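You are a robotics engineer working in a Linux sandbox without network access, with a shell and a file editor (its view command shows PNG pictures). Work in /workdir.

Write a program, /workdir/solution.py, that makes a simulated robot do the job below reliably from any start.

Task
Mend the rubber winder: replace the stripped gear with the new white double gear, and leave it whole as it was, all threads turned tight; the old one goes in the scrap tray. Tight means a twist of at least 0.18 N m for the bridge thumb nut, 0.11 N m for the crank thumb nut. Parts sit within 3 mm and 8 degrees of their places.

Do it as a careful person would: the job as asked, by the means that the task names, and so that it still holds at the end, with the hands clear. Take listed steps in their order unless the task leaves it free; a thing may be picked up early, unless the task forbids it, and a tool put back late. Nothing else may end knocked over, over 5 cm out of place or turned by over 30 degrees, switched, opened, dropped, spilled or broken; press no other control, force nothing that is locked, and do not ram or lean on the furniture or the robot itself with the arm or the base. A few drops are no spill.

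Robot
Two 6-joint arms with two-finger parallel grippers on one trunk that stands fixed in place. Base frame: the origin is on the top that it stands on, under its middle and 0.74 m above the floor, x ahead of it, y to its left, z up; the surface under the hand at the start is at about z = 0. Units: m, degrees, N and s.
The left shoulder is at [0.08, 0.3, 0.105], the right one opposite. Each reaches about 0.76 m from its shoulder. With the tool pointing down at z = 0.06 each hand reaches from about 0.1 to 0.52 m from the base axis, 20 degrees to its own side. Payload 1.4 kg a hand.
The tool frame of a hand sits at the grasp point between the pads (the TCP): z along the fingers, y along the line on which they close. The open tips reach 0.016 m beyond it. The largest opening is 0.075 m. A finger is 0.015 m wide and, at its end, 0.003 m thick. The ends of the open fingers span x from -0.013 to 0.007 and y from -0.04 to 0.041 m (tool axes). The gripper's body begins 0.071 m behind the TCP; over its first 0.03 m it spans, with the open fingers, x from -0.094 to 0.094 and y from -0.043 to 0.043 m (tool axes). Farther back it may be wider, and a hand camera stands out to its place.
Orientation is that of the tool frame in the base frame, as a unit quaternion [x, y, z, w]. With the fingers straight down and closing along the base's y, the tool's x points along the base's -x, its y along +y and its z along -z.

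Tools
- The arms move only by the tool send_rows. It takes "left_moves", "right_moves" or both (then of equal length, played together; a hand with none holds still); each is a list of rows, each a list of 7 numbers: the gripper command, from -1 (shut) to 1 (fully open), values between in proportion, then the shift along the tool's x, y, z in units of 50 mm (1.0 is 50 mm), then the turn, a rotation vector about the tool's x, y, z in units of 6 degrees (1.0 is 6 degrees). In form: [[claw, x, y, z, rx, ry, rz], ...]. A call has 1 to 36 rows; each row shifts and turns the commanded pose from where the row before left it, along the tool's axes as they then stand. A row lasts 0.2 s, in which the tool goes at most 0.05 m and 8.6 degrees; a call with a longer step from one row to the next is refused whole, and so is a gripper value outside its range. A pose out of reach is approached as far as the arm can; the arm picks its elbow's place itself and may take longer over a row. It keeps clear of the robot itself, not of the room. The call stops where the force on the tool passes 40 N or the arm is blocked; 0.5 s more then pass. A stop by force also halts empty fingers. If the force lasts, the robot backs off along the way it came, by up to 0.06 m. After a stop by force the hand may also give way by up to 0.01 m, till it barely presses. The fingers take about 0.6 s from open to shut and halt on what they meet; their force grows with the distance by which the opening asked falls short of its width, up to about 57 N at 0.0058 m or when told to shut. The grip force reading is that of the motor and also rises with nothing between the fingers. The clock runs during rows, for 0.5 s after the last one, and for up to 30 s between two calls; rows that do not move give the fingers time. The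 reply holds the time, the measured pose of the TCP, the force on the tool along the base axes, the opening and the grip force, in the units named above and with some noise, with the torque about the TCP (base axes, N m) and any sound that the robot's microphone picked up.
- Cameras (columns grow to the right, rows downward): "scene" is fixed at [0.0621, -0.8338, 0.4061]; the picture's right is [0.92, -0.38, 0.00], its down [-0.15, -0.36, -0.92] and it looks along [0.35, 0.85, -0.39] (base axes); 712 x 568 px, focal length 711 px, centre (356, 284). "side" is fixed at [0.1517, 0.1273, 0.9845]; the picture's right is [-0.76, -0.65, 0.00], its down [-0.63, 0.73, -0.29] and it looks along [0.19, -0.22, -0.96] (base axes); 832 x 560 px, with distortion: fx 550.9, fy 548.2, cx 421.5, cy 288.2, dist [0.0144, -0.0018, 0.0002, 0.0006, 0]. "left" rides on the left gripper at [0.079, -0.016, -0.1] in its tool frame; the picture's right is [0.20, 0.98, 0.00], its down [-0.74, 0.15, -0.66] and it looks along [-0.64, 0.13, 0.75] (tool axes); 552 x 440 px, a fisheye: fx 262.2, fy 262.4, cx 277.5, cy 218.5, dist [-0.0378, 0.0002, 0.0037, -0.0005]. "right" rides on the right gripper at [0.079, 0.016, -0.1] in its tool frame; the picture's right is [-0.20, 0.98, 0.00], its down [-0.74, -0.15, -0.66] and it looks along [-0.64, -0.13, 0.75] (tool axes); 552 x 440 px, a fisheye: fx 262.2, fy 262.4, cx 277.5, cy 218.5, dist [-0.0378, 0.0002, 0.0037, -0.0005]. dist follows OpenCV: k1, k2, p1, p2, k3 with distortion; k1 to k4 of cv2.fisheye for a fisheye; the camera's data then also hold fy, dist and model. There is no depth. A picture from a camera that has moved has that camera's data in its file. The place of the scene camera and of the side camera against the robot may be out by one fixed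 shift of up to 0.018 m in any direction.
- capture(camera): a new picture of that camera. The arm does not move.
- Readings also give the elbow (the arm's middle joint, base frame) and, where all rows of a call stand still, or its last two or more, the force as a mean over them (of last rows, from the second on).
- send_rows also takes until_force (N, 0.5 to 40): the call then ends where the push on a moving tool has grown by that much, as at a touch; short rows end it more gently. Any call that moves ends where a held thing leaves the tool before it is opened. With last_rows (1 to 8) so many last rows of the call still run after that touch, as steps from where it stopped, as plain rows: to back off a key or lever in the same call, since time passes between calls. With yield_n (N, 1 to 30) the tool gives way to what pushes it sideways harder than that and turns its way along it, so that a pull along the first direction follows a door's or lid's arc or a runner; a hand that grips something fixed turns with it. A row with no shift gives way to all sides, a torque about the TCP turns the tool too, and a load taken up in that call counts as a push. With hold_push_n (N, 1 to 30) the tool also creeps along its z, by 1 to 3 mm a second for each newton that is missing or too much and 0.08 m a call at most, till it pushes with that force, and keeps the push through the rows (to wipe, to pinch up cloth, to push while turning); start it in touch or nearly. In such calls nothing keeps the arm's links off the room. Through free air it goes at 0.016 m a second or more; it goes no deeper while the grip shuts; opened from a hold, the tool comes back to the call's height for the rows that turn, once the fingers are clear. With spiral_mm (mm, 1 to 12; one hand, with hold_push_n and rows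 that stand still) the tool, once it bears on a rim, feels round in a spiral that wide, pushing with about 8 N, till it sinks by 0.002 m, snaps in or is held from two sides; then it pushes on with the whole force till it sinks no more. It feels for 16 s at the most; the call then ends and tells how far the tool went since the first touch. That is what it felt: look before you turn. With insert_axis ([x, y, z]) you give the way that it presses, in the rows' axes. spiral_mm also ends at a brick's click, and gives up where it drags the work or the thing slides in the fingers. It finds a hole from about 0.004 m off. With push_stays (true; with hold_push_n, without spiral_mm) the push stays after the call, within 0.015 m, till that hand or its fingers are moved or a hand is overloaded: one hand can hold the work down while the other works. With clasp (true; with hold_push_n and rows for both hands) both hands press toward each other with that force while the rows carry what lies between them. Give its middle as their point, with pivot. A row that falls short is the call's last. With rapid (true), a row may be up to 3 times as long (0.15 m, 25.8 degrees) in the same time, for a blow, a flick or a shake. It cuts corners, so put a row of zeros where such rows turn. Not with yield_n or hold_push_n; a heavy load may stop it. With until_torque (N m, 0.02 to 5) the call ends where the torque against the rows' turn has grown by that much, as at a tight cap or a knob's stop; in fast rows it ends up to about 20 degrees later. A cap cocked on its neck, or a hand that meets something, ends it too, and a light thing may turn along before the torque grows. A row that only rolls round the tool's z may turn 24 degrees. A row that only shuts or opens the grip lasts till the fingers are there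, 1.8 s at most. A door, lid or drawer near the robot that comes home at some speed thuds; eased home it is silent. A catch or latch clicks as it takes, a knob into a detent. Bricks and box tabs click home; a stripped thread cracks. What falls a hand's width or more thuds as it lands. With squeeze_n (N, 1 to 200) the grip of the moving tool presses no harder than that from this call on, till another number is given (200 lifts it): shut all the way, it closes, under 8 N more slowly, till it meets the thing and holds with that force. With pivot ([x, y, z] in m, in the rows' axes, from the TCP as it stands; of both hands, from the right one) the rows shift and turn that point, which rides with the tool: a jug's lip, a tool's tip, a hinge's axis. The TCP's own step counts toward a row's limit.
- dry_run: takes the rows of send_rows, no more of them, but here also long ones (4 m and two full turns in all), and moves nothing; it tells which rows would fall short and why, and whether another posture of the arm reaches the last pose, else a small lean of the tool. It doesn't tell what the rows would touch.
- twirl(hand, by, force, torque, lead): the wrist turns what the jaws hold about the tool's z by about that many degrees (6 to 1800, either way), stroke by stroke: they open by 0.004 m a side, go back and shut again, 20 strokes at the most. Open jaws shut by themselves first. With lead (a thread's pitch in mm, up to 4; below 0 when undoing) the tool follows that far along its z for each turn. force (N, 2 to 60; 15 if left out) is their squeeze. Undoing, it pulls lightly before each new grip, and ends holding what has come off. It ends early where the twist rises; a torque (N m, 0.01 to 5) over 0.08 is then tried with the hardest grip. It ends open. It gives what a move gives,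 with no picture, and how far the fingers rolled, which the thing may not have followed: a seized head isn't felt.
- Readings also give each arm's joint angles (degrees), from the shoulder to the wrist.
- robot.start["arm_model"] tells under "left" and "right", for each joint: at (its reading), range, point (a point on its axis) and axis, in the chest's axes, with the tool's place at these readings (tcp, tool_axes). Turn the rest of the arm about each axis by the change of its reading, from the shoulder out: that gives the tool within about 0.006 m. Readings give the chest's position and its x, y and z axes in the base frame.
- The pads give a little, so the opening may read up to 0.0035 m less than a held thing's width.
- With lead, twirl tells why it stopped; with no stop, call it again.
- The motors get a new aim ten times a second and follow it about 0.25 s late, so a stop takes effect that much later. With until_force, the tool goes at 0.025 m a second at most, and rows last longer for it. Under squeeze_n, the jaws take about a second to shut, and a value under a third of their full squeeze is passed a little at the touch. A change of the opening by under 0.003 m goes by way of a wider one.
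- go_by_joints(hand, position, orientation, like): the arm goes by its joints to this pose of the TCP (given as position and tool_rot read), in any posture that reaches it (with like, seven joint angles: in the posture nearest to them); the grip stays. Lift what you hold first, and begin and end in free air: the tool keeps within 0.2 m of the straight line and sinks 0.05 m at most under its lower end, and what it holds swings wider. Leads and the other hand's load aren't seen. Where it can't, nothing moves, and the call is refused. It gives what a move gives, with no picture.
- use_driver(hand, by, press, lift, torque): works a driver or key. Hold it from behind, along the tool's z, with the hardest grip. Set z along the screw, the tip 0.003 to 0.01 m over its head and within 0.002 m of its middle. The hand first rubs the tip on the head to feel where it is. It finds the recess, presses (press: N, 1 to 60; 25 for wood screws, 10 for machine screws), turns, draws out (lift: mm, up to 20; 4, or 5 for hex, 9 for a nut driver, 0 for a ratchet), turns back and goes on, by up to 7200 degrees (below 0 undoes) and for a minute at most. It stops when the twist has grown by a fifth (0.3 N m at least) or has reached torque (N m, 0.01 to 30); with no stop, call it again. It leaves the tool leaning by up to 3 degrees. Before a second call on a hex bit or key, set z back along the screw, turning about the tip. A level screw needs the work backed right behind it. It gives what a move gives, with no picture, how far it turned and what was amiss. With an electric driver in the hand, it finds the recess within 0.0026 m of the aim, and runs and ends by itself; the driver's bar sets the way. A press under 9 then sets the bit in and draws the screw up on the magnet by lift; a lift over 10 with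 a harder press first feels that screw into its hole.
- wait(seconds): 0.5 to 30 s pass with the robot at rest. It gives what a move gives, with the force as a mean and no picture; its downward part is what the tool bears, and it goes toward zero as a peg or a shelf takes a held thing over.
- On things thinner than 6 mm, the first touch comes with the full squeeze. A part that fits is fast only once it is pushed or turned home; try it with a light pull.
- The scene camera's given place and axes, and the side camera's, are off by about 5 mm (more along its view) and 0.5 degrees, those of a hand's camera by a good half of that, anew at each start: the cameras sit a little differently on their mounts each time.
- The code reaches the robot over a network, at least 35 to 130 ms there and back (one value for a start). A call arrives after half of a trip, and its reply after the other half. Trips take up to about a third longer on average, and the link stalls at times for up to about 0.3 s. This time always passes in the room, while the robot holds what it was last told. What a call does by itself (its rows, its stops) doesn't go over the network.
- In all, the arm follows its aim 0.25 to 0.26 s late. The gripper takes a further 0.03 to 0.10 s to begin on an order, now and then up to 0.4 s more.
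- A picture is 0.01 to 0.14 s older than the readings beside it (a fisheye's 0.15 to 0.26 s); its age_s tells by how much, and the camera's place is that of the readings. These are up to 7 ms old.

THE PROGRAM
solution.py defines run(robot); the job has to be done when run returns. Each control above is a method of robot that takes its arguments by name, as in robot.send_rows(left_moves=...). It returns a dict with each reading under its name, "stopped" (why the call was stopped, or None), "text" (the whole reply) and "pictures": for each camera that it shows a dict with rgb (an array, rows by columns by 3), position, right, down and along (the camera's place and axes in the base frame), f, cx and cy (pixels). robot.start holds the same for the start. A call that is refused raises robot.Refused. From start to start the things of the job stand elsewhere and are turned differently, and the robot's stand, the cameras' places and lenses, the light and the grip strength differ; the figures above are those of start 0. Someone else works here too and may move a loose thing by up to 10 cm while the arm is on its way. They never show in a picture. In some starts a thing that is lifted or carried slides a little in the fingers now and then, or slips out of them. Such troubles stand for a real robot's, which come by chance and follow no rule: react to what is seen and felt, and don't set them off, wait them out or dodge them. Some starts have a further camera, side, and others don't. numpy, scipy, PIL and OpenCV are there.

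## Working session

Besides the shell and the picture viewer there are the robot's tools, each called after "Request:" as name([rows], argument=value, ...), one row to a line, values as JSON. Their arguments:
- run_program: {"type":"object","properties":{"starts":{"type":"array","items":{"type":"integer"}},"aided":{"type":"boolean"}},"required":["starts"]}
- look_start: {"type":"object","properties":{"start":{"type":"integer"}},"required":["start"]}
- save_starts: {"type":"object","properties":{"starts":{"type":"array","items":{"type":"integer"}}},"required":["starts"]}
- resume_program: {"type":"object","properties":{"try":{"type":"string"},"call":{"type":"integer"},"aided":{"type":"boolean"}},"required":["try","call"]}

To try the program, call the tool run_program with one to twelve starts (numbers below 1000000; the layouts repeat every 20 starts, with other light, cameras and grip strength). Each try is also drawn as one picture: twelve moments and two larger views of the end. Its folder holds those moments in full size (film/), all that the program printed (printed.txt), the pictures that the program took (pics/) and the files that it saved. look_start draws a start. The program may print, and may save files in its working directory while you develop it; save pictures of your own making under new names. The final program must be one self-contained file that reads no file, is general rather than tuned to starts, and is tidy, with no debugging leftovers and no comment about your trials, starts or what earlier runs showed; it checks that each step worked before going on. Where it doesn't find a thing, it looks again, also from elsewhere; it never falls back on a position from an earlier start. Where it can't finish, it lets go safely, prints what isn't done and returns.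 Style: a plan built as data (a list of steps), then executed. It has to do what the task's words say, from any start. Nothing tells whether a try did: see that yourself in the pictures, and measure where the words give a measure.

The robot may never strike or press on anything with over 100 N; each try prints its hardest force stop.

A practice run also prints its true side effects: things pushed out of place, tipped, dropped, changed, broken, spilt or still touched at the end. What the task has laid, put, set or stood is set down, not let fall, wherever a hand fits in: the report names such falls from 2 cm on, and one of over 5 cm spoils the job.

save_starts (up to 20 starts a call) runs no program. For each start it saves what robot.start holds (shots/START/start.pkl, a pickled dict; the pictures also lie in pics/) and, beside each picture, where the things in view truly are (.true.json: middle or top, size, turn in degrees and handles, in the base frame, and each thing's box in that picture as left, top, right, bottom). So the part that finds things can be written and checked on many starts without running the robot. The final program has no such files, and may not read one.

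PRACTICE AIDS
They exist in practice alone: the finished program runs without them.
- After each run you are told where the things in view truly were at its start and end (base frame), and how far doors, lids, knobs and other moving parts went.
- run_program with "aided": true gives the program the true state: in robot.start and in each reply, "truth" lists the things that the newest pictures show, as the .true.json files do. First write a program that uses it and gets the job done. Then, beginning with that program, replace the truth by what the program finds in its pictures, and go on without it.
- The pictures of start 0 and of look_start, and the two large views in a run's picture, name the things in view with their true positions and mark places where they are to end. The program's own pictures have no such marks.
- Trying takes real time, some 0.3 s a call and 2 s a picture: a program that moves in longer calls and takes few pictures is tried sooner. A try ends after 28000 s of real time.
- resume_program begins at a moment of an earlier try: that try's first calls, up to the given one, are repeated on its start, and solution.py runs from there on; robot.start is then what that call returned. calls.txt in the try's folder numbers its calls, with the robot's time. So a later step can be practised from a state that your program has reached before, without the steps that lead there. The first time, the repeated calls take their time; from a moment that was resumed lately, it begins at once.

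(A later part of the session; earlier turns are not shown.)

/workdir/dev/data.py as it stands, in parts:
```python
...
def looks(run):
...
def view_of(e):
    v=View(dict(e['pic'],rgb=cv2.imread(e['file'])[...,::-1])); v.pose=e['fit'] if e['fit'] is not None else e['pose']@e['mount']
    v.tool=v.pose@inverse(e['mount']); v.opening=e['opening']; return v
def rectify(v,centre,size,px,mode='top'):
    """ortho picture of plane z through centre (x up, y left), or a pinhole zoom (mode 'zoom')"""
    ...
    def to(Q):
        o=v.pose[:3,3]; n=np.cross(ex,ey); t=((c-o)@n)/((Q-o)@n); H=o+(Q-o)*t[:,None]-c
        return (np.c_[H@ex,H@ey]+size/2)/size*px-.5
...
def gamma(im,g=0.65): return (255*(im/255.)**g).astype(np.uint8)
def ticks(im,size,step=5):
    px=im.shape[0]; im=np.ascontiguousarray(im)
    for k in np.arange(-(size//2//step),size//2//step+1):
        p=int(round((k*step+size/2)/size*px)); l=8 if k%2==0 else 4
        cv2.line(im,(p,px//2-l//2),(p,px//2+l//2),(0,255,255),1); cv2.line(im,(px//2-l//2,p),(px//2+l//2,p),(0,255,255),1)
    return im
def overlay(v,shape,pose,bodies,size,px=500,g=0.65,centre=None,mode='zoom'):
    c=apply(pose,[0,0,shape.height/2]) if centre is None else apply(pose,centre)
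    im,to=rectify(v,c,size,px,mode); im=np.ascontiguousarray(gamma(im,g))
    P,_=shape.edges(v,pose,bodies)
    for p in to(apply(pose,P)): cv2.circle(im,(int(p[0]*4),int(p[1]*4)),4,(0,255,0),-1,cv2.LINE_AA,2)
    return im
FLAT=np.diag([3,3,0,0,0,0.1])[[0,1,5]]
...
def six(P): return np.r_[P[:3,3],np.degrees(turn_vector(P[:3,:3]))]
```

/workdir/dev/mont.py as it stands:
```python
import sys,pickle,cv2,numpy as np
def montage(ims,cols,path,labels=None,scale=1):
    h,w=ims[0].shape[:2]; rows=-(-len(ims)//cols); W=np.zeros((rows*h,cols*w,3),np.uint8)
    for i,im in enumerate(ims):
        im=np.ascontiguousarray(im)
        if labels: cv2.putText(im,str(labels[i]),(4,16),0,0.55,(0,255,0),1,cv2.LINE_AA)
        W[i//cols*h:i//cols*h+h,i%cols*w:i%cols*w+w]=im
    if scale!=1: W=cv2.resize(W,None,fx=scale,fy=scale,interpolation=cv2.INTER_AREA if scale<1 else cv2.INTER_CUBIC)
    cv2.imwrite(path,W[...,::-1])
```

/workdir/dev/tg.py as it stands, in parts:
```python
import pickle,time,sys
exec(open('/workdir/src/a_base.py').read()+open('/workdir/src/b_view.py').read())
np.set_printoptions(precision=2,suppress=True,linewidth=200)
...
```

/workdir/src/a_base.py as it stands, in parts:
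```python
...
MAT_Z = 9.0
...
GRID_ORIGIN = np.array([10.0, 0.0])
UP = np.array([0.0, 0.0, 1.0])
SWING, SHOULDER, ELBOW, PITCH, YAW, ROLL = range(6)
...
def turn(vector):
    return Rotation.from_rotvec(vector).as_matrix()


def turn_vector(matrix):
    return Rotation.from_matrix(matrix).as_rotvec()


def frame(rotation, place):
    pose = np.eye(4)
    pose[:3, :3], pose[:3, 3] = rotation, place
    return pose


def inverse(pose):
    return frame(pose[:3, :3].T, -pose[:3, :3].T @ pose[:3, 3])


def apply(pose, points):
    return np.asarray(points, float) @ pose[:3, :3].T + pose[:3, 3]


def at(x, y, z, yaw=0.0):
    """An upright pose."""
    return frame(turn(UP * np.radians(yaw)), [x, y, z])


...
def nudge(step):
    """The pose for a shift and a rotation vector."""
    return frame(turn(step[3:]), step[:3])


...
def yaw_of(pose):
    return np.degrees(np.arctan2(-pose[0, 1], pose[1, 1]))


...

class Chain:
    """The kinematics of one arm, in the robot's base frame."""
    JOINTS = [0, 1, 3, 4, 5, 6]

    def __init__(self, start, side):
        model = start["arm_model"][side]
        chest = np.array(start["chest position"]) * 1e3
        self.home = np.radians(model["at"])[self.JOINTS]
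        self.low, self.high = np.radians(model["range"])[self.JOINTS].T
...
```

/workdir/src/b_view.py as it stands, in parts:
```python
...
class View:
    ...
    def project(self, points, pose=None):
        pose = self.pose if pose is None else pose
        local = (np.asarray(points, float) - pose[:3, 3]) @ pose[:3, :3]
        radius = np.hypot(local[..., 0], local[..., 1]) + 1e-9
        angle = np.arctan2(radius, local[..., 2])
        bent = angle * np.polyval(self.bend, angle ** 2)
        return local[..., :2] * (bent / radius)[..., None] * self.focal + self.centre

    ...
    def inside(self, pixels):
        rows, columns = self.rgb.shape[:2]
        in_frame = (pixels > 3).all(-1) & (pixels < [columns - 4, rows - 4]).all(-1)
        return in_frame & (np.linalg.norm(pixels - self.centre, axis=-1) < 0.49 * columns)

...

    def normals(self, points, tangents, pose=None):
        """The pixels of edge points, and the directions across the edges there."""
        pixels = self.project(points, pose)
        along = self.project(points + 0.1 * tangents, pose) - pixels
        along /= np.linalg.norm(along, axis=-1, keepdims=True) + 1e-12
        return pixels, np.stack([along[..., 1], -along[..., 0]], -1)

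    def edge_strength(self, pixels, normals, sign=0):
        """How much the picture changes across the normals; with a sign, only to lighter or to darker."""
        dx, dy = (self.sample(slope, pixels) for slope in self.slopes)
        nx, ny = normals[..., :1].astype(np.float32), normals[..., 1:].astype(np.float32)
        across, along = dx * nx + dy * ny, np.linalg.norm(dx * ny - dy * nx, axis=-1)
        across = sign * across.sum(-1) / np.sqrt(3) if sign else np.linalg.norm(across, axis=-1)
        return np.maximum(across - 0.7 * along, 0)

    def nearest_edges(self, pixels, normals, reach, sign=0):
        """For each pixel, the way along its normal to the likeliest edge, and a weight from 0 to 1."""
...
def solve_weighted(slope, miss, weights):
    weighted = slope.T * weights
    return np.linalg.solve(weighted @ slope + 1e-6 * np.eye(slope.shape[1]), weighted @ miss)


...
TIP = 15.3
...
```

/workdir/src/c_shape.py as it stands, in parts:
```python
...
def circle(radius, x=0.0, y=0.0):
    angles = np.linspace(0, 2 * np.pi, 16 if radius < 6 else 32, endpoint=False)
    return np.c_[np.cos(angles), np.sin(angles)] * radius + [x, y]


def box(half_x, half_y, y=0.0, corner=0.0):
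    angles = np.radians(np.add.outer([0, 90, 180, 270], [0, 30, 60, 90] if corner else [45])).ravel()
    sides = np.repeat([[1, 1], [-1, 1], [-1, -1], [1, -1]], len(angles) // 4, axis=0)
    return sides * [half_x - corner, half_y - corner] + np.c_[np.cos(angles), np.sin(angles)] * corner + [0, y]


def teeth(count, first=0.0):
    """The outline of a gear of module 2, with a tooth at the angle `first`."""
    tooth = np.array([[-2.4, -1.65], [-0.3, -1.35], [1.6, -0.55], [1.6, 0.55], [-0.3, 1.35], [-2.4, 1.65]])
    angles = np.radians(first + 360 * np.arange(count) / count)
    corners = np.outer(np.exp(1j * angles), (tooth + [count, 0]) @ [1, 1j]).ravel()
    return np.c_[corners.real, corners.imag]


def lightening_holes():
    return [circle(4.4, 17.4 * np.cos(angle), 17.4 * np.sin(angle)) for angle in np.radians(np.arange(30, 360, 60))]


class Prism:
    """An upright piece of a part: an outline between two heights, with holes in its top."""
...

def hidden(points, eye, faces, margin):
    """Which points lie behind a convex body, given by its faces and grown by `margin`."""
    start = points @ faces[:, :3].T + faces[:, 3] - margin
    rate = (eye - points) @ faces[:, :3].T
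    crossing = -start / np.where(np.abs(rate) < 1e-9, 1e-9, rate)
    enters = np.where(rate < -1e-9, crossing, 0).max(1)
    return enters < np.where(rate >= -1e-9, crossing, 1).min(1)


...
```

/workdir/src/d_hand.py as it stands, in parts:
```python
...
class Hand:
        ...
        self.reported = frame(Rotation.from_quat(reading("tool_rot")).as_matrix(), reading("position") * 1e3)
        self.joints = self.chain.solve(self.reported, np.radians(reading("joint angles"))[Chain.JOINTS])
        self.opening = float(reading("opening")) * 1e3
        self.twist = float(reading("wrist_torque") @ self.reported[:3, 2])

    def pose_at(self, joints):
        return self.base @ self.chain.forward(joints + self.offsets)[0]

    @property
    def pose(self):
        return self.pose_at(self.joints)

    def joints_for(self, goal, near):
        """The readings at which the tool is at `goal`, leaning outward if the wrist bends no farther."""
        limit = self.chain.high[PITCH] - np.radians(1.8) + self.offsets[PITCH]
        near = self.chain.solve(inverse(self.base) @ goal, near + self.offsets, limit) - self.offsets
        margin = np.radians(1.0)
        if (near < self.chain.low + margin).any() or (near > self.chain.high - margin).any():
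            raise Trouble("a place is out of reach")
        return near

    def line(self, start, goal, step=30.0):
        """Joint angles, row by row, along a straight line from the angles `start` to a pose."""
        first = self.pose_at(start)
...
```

```bash
cd /workdir; python - <<'E'
p='src/c_shape.py'; s=open(p).read()
i=s.index('def hidden(')
s=s[:i]+'''def span(points, ways, faces, margin):
    """Where lines enter and leave a convex body that is given by its faces and grown by `margin`."""
    rate = ways @ faces[:, :3].T
    crossing = (margin - points @ faces[:, :3].T - faces[:, 3]) / np.where(np.abs(rate) < 1e-9, 1e-9, rate)
    return np.where(rate <= -1e-9, crossing, -np.inf).max(-1), np.where(rate > -1e-9, crossing, np.inf).min(-1)


def hidden(points, eye, faces, margin):
    enters, leaves = span(points, eye - points, faces, margin)
    return np.maximum(enters, 0) < np.minimum(leaves, 1)


def headroom(points, bodies, margin):
    """How far the bodies may sink before they come within `margin` of one of the points."""
    spans = [span(points, UP, faces, margin) for faces in bodies]
    return min(enters[enters < leaves].min(initial=np.inf) for enters, leaves in spans)


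def placed(faces, pose):
    normals = faces[:, :3] @ pose[:3, :3].T
    return np.c_[normals, faces[:, 3] - normals @ pose[:3, 3]]


FINGER = np.unique(ConvexHull([[6, 0, TIP], [6, 2.6, TIP], [-5.1, 0, TIP], [-5.1, 2.6, TIP], [6, 7.6, -12], [6, 28, -60],
                               [6, 0, -60], [-70, 0, -60], [-70, 28, -60]]).equations.round(6), axis=0)
PALM = [Prism(box(46, 70), -110, -68).faces, Prism(box(30, 14, 16) + [64, 0], -130, -88).faces]


def fingers(tool, opening):
    return [placed(FINGER * [1, side, 1, 1], tool @ at(0, side * opening / 2, 0)) for side in (1, -1)]


def gripper(tool, opening):
    return fingers(tool, opening) + [placed(faces * [1, side, 1, 1], tool) for faces in PALM for side in (1, -1)]


def freedom(spreads, about=np.eye(4)):
    """Shifts (mm) and turns (degrees) of the given sizes, along and about the axes of a pose."""
    axes, point = about[:3, :3].T, about[:3, 3]
    ways = np.block([[axes, np.zeros((3, 3))], [np.radians(np.cross(point, axes)), np.radians(axes)]])
    return (ways * np.array(spreads)[:, None])[np.array(spreads) > 0]


def variants(pose, ways, *ranges):
    """The poses that all combinations of the amounts in `ranges` along the `ways` lead to."""
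    steps = np.stack(np.meshgrid(*ranges, indexing="ij"), -1).reshape(-1, len(ranges)) @ ways
    poses = np.tile(np.eye(4), (len(steps), 1, 1))
    poses[:, :3, :3], poses[:, :3, 3] = turn(steps[:, 3:]), steps[:, :3]
    return pose @ poses


def around(reach, step):
    return np.arange(-round(reach / step), round(reach / step) + 1) * step


class Shape:
    """What a part looks like; its first piece is the main one. The origin is the middle of the underside."""

    def __init__(self, colour, *pieces):
        self.colour, self.pieces = colour, pieces
        self.radius = max(np.linalg.norm(piece.outline, axis=1).max() for piece in pieces)
        self.height = max(piece.high for piece in pieces)
        self.summit = np.vstack([piece.top[0][0][::4] for piece in pieces])

    def bodies(self, pose):
        return [placed(piece.faces, pose) for piece in self.pieces]

    def edges(self, view, pose, bodies):
        """The edges that show in a picture, past the part itself and the other bodies."""
        local = inverse(pose)
        eye = apply(local, view.pose[:3, 3])
        points, tangents = [], []
        for piece in self.pieces:
            places, ways = (np.vstack(each) for each in zip(*piece.edges(eye)))
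            keep = np.ones(len(places), bool)
            for other in self.pieces:
                if other is not piece:
                    keep &= ~hidden(places, eye, other.faces, -0.2)
            points.append(places[keep])
            tangents.append(ways[keep])
        points, tangents = np.vstack(points), np.vstack(tangents)
        keep = view.inside(view.project(apply(pose, points)))
        for faces in bodies:
            faces = placed(faces, local)
            if hidden(np.array([[0, 0, self.height / 2]]), eye, faces, self.radius + self.height / 2)[0]:
                keep &= ~hidden(points, eye, faces, 0.6)
        return points[keep], tangents[keep]

    def search(self, view, poses, bodies):
        """The one of these poses, all near the middle one, whose edges show best."""
        points, tangents = self.edges(view, poses[len(poses) // 2], bodies)
        if len(points) < 20:
            return poses[len(poses) // 2]
        some = np.random.default_rng(0).permutation(len(points))[:160]
        turns = np.swapaxes(poses[:, :3, :3], 1, 2)
        strength = view.edge_strength(*view.normals(points[some] @ turns + poses[:, None, :3, 3], tangents[some] @ turns))
        return poses[(strength / (strength + 0.015)).mean(1).argmax()]

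    def refine(self, view, pose, ways, bodies):
        """Fits the pose to the picture's edges. `ways` are the shifts and turns, in the part's axes,
        that are to be expected. Also gives the share of the edges that show."""
        first, amounts = pose, np.zeros(len(ways))
        for step, reach in enumerate((2.5, 2, 1.5, 1.5, 1.2, 1.2)):
            if step % 3 == 0:
                points, tangents = self.edges(view, pose, bodies)
            if len(points) < 20:
                return first, 0.0
            pixels, normals = view.normals(apply(pose, points), tangents @ pose[:3, :3].T)
            miss, weights = view.nearest_edges(pixels, normals, reach)
            slope = np.stack([((view.project(apply(pose @ nudge(0.01 * way), points)) - pixels) * normals).sum(1)
                              for way in ways], 1) / 0.01
            trust = weights / (1 + (miss / (0.4 * reach)) ** 2) * 80 / len(points)
            amounts += solve_weighted(np.vstack([slope, np.eye(len(ways))]), np.r_[miss, -amounts],
                                      np.r_[trust, np.ones(len(ways))])
            pose = first @ nudge(amounts @ ways)
        return pose, float((np.minimum(1, 4 * weights) * (np.abs(miss) < 0.7)).mean())

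    def coloured(self, view, pose, bodies):
        """The share of the main piece's top that shows the part's colour."""
        rim = self.pieces[0].top[0][0][::3]
        points = apply(pose, (rim - rim.mean(0)) * 0.78 + rim.mean(0))
        pixels = view.project(points)
        keep = view.inside(pixels)
        for faces in bodies:
            keep &= ~hidden(points, view.pose[:3, 3], faces, 0.6)
        return float(self.colour(view.colours(pixels[keep]) / view.grey).mean()) if keep.sum() > 3 else 0.0


# Colours are judged as multiples of the mat's grey.

def hue(red_low, red_high, blue_low, blue_high, light_low=0.0, light_high=99.0):
    def test(rgb):
        red, green, blue = np.moveaxis(rgb, -1, 0) + 0.02
        return ((red > red_low * green) & (red < red_high * green) & (blue > blue_low * green)
                & (blue < blue_high * green) & (green > light_low) & (green < light_high))
    return test


WHITE, BLACK = hue(0.8, 1.25, 0.75, 1.25, 1.3), hue(0.6, 1.6, 0.6, 1.5, 0, 0.72)
STEEL, RED = hue(0.7, 2.5, 0.6, 1.4), hue(1.3, 9, 0.7, 1.5)
BRASS, TAN = hue(1.05, 1.9, 0, 0.7, 0.25), hue(1.08, 1.6, 0.35, 0.82, 0.4)


def double_gear(colour):
    return Shape(colour, Prism(teeth(30), 0, 8, *lightening_holes()), Prism(teeth(10), 8, 20, circle(3.3)))


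def thumb_nut(colour, radius):
    return Shape(colour, Prism(circle(radius), 5.5, 14, circle(3.3)), Prism(circle(6.5), 0, 5.5))


SPACER = Shape(STEEL, Prism(circle(6.6), 0, 8.6, circle(3.1)))
DRIVE_GEAR = Shape(BLACK, Prism(teeth(30, 6), 11.5, 17.5, *lightening_holes()), Prism(circle(6), 0, 11.5),
                   Prism(circle(8.5), 17.5, 28.5), Prism(circle(6.5), 28.5, 35.5), Prism(box(5, 5), 35.5, 58, circle(3.3)))
BRIDGE = Shape(RED, Prism(box(18, 90, 0, 8), 0, 5, circle(7.3, 0, -29), *(circle(3.4, 0, y) for y in (77, 51, 11, -77))))
CRANK = Shape(STEEL, Prism(np.vstack([circle(10)[16:], [10, 0], circle(7, 0, 51.5)[:17]]), 20, 27, box(5.1, 5.1)),
              Prism(circle(10), 0, 20), Prism(circle(7.5, 0, 52), 31, 49.5))
TRAY = Shape(BRASS, Prism(box(50, 65, 0, 6), 0, 25, box(45, 60, 0, 3)))

# What stays where it is: the winder's plate, deck, posts, axles and pinion, and the pegs and blocks on the mat.
FIXTURES = Shape(RED, Prism(box(31, 92), 48, 53), Prism(box(50, 95), 9, 17),
                 *(Prism(circle(radius, 0, y), 53, top) for y, radius, top in (
                     (76, 6, 83.5), (76, 3, 105), (-78, 6, 83.5), (-78, 3, 105), (50, 11, 61), (50, 7, 83),
                     (50, 3, 91), (10, 3, 91), (-30, 3, 132))),
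                 *(Prism(circle(4, x, y), 9, 21) for x, y in ((-30, 170), (-40, -190), (90, 170), (90, 240), (90, 290))),
                 *(Prism(box(half, 4, y) + [x, 0], 9, top) for x, y, half, top in (
                     (-30, 218.5, 10, 27), (160, 50, 14, 20), (160, -50, 14, 20))))


'''
open(p,'w').write(s)

p='src/b_view.py'; s=open(p).read()
s=s.replace('''    def normals(self, points''','''    @property
    def grey(self):
        """The mat's colour under the camera."""
        pixels = self.project(MAT_POINTS[np.linalg.norm(MAT_POINTS[:, :2] - self.pose[:2, 3], axis=1) < 260])
        colours = self.colours(pixels[self.inside(pixels)])
        return np.median(colours[np.ptp(colours, axis=1) < 0.25 * colours.max(1)], axis=0)

    def normals(self, points''')
open(p,'w').write(s)
p='src/a_base.py'; s=open(p).read()
s=s.replace('UP = np.array','MAT_POINTS = np.array([[x, y, MAT_Z] for x in range(-130, 211, 10) for y in range(-420, 421, 10)])\nUP = np.array')
s=s.replace('''class Chain:''','''def between(a, b, share):
    """A pose on the way from a to b that never turns through a yaw of 180 degrees."""
    yaws = yaw_of(a), yaw_of(b)
    first, last = (at(0, 0, 0, -yaw)[:3, :3] @ pose[:3, :3] for yaw, pose in zip(yaws, (a, b)))
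    tilt = frame(turn(share * turn_vector(last @ first.T)) @ first, [0, 0, 0])
    return at(*a[:3, 3] + share * (b - a)[:3, 3], yaws[0] + share * (yaws[1] - yaws[0])) @ tilt


class Chain:''')
open(p,'w').write(s)
E
cd dev; cat > t19.py <<'E'
from data import *
# colours relative to mat grey on all 20 starts (right start picture + truth), and in run 014
L=looks('014'); K=looks('011')
def top(S,v,P):
    rim=S.pieces[0].top[0][0][::3]; pts=apply(P,(rim-rim.mean(0))*.78+rim.mean(0)); c=v.colours(v.project(pts))/v.grey
    return np.percentile(np.c_[c[:,0]/c[:,1],c[:,2]/c[:,1],c[:,1]],[15,50,85],axis=0).T.round(2).tolist()
for nm,e,S,P in [('brass',L[11],thumb_nut(BRASS,13),at(70,-250,9)),('brass',K[19],thumb_nut(BRASS,13),at(0,-78,88.5)),('blk',K[18],thumb_nut(BLACK,11),at(68,-149,9)),('blk',K[7],thumb_nut(BLACK,11),at(0,-30,116)),('spacer',L[36],SPACER,at(69,-301,9)),('spacer',L[29],SPACER,at(0,10,73)),('drive',L[45],DRIVE_GEAR,at(-92,52,9,-3)),('drive',L[38],DRIVE_GEAR,at(0,-30,53,-3)),('bridge',L[22],BRIDGE,at(-20,-353,9,-89)),('bridge',L[12],BRIDGE,at(0,-1,83.5)),('tan',L[57],double_gear(TAN),at(62,125,9,-58)),('white',K[1],double_gear(WHITE),at(-82,-235,9,-99)),('crank',K[-1],CRANK,at(-30,170,9))]:
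    v=view_of(e); print(nm,v.grey,top(S,v,P),S.coloured(v,P,fingers(v.tool,v.opening)))
ims=[]
for k in (0,1,2):
    v=view_of(K[k]); S=double_gear(WHITE); B=fingers(v.tool,v.opening); P,sc=S.refine(v,at(-82,-235,9,-99),freedom([3,3,0,0,0,5]),B); print(six(P),sc); ims.append(overlay(v,S,P,B,76))
v=view_of(L[57]); B=fingers(v.tool,v.opening); P,sc=TRAY.refine(v,at(-30,330,9),FLAT,B); print(six(P),sc)
v=view_of(K[-1]); B=fingers(v.tool,v.opening); P,sc=TRAY.refine(v,at(-30,330,9),FLAT,B); print(six(P),sc); ims.append(overlay(v,TRAY,P,B,150))
ims.append(overlay(view_of(L[61]),FIXTURES,at(0,0,0),[],220,centre=(0,0,60)))
ims.append(overlay(view_of(L[58]),FIXTURES,at(0,0,0),[],200,centre=(160,0,12),mode='top'))
montage(ims,3,'/workdir/pics/m1.png')
E
python t19.py
```

```text
brass [132.99 128.17 125.33] [[1.37, 1.38, 1.39], [0.25, 0.28, 0.3], [0.5, 0.57, 0.78]] 1.0
brass [125.52 121.06 118.3 ] [[1.35, 1.36, 1.37], [0.29, 0.3, 0.31], [0.68, 0.77, 0.84]] 1.0
blk [119.79 115.24 112.51] [[1.04, 1.05, 1.07], [0.98, 1.0, 1.01], [0.27, 0.33, 0.36]] 1.0
blk [115.95 111.75 109.  ] [[1.04, 1.07, 1.13], [0.95, 0.98, 1.0], [0.19, 0.23, 0.38]] 1.0
spacer [126.02 121.56 118.66] [[1.03, 1.04, 1.05], [0.95, 0.95, 0.97], [0.45, 0.53, 0.83]] 1.0
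spacer [130.66 125.96 123.21] [[1.06, 1.08, 1.12], [0.93, 0.96, 0.97], [0.53, 0.63, 0.82]] 1.0
drive [123.77 119.71 117.32] [[1.03, 1.06, 1.1], [0.94, 0.97, 0.99], [0.24, 0.29, 0.32]] 1.0
drive [129.28 124.51 121.85] [[1.04, 1.08, 1.25], [0.92, 0.96, 0.99], [0.17, 0.27, 0.31]] 0.990909090909091
bridge [126.21 121.91 119.21] [[2.05, 2.69, 2.9], [0.85, 0.87, 0.91], [0.35, 0.42, 0.74]] 1.0
bridge [122.47 117.97 115.27] [[2.14, 2.44, 2.75], [0.88, 0.9, 0.93], [0.31, 0.42, 0.58]] 0.9784172661870504
tan [106.85 103.6  101.19] [[1.29, 1.32, 1.34], [0.51, 0.53, 0.57], [0.65, 0.82, 1.02]] 0.970873786407767
white [125.   120.81 118.48] [[0.99, 1.01, 1.02], [0.94, 0.95, 0.96], [1.76, 1.86, 1.93]] 0.9363636363636364
crank [105.68 102.45 100.34] [[0.97, 1.02, 1.19], [0.84, 0.98, 1.02], [0.56, 0.83, 2.02]] 1.0
[ -81.75 -234.87    9.     -0.     -0.    -98.97] 0.6543276906013489
[ -81.87 -234.74    9.     -0.     -0.    -99.02] 0.7048244476318359
[ -81.66 -234.67    9.     -0.     -0.    -98.97] 0.7323076725006104
[-30.34 329.97   9.     0.     0.    -0.21] 0.47537580132484436
[-27.89 329.16   9.     0.     0.    -0.05] 0.45403602719306946
```

View /workdir/pics/m1.png

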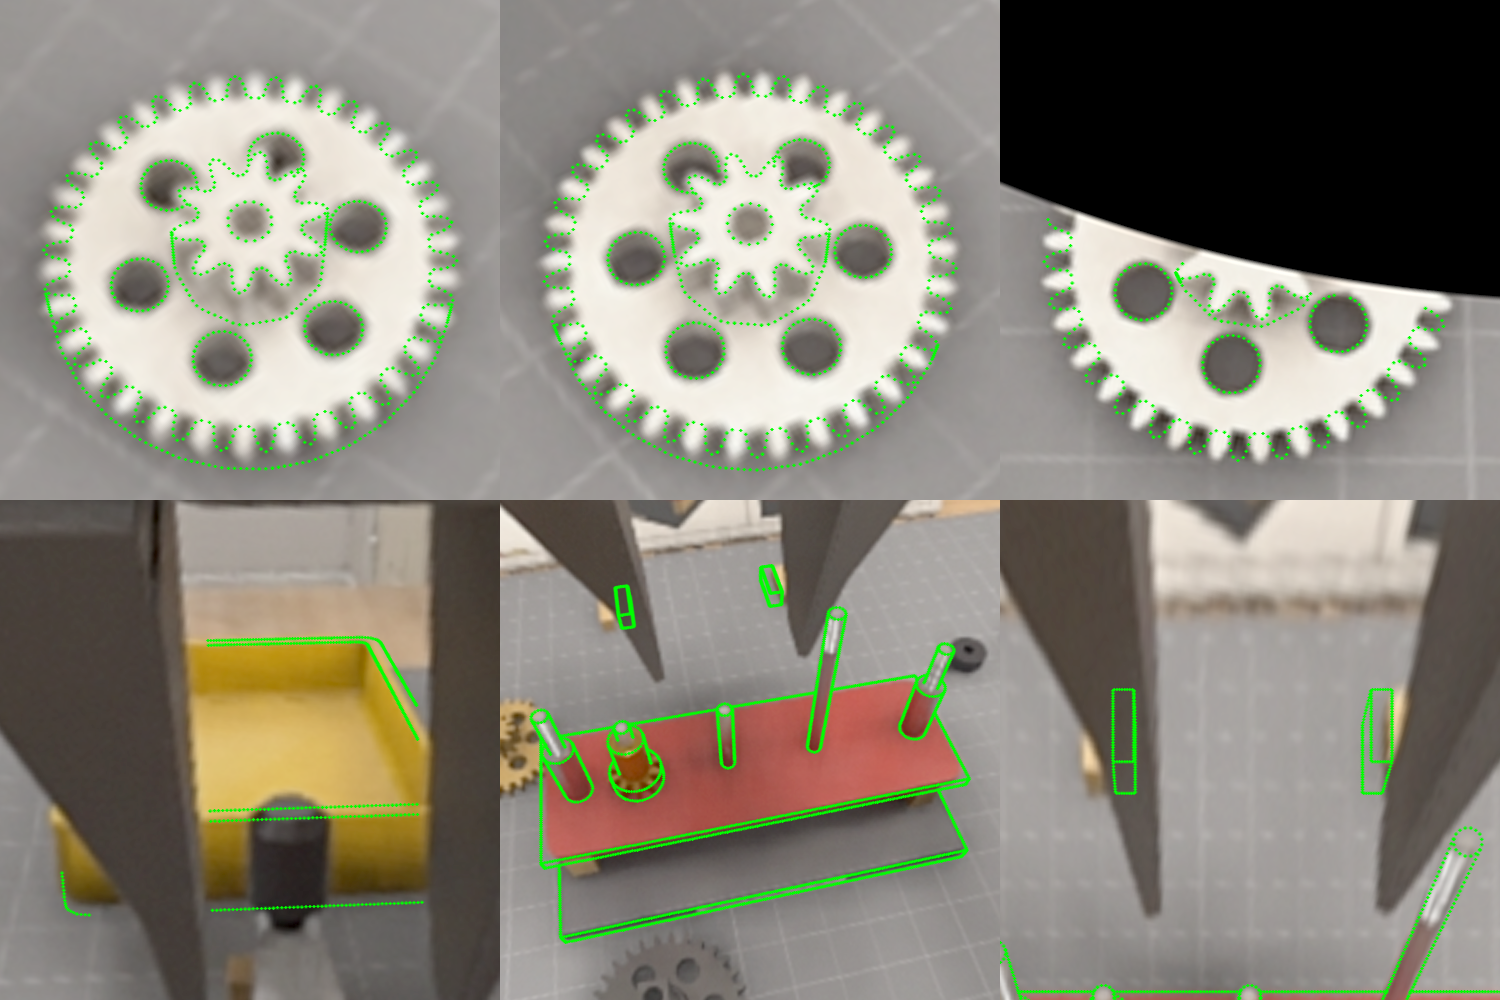

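```bash
cd /workdir/dev; cat > t20.py <<'E'
from data import *
L=looks('014'); K=looks('011')
def prof(v,P,pr,angles):
    S=Shape(TAN,pr); out=[]
    for a in angles:
        Q=P@at(0,0,0,a); pts,tg=pr.top[0]; keep=np.ones(len(pts),bool)
        for f in fingers(v.tool,v.opening): keep&=~hidden(apply(Q,pts),v.pose[:3,3],f,.6)
        s=v.edge_strength(*v.normals(apply(Q,pts[keep]),tg[keep]@Q[:3,:3].T)); out.append((s/(s+.03)).mean())
    return np.round(np.array(out)*100).astype(int)
A=np.arange(-6,6); A2=np.arange(-18,18,3)
for nm,e,P in [('tan',L[57],at(62.06,124.72,9,-58)),('tan',L[49],at(0.2,10.3,53,0)),('tan',L[47],at(0.2,10.3,53,0)),('white',K[1],at(-81.8,-234.8,9,-99)),('white',K[0],at(-81.8,-234.8,9,-99))]:
    v=view_of(e); print(nm,prof(v,P,Prism(teeth(30),0,8),A),prof(v,P,Prism(teeth(10),8,20),A2))
for e in (L[61],L[62],L[58],L[47]): print('pinion',prof(view_of(e),at(0.2,50.3,53),Prism(teeth(10,18),0,8),A2))
ims=[]
for e,c in((L[62],(0,50,61)),(L[47],(0,40,61)),(L[61],(0,50,61))):
    ims.append(ticks(gamma(rectify(view_of(e),c,50,450,'top')[0]),50))
montage(ims,3,'/workdir/pics/m1.png')
E
python t20.py
```

```text
tan [48 43 26 14 17 21 24 22 17 14 27 43] [29 26 18 16 36 58 65 55 33 18 23 29]
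tan [35 45 45 34 20 19 24 27 26 22 17 21] [30 27 23 17 19 33 44 41 29 17 21 28]
tan [37 46 48 41 28 21 23 27 28 25 19 23] [28 26 21 19 30 45 56 56 41 24 20 25]
white [81 74 51 23 25 38 43 38 26 24 52 74] [32 31 17 21 42 62 69 64 43 25 20 29]
white [77 70 49 26 19 24 30 25 19 25 47 69] [25 21 18 27 39 54 61 57 42 27 20 21]
pinion [40 36 29 29 34 42 41 32 20 22 32 38]
pinion [37 30 23 21 24 31 28 24 23 27 32 37]
pinion [41 38 31 27 30 37 38 32 21 20 31 39]
pinion [34 32 29 24 24 29 32 30 28 26 27 32]
```

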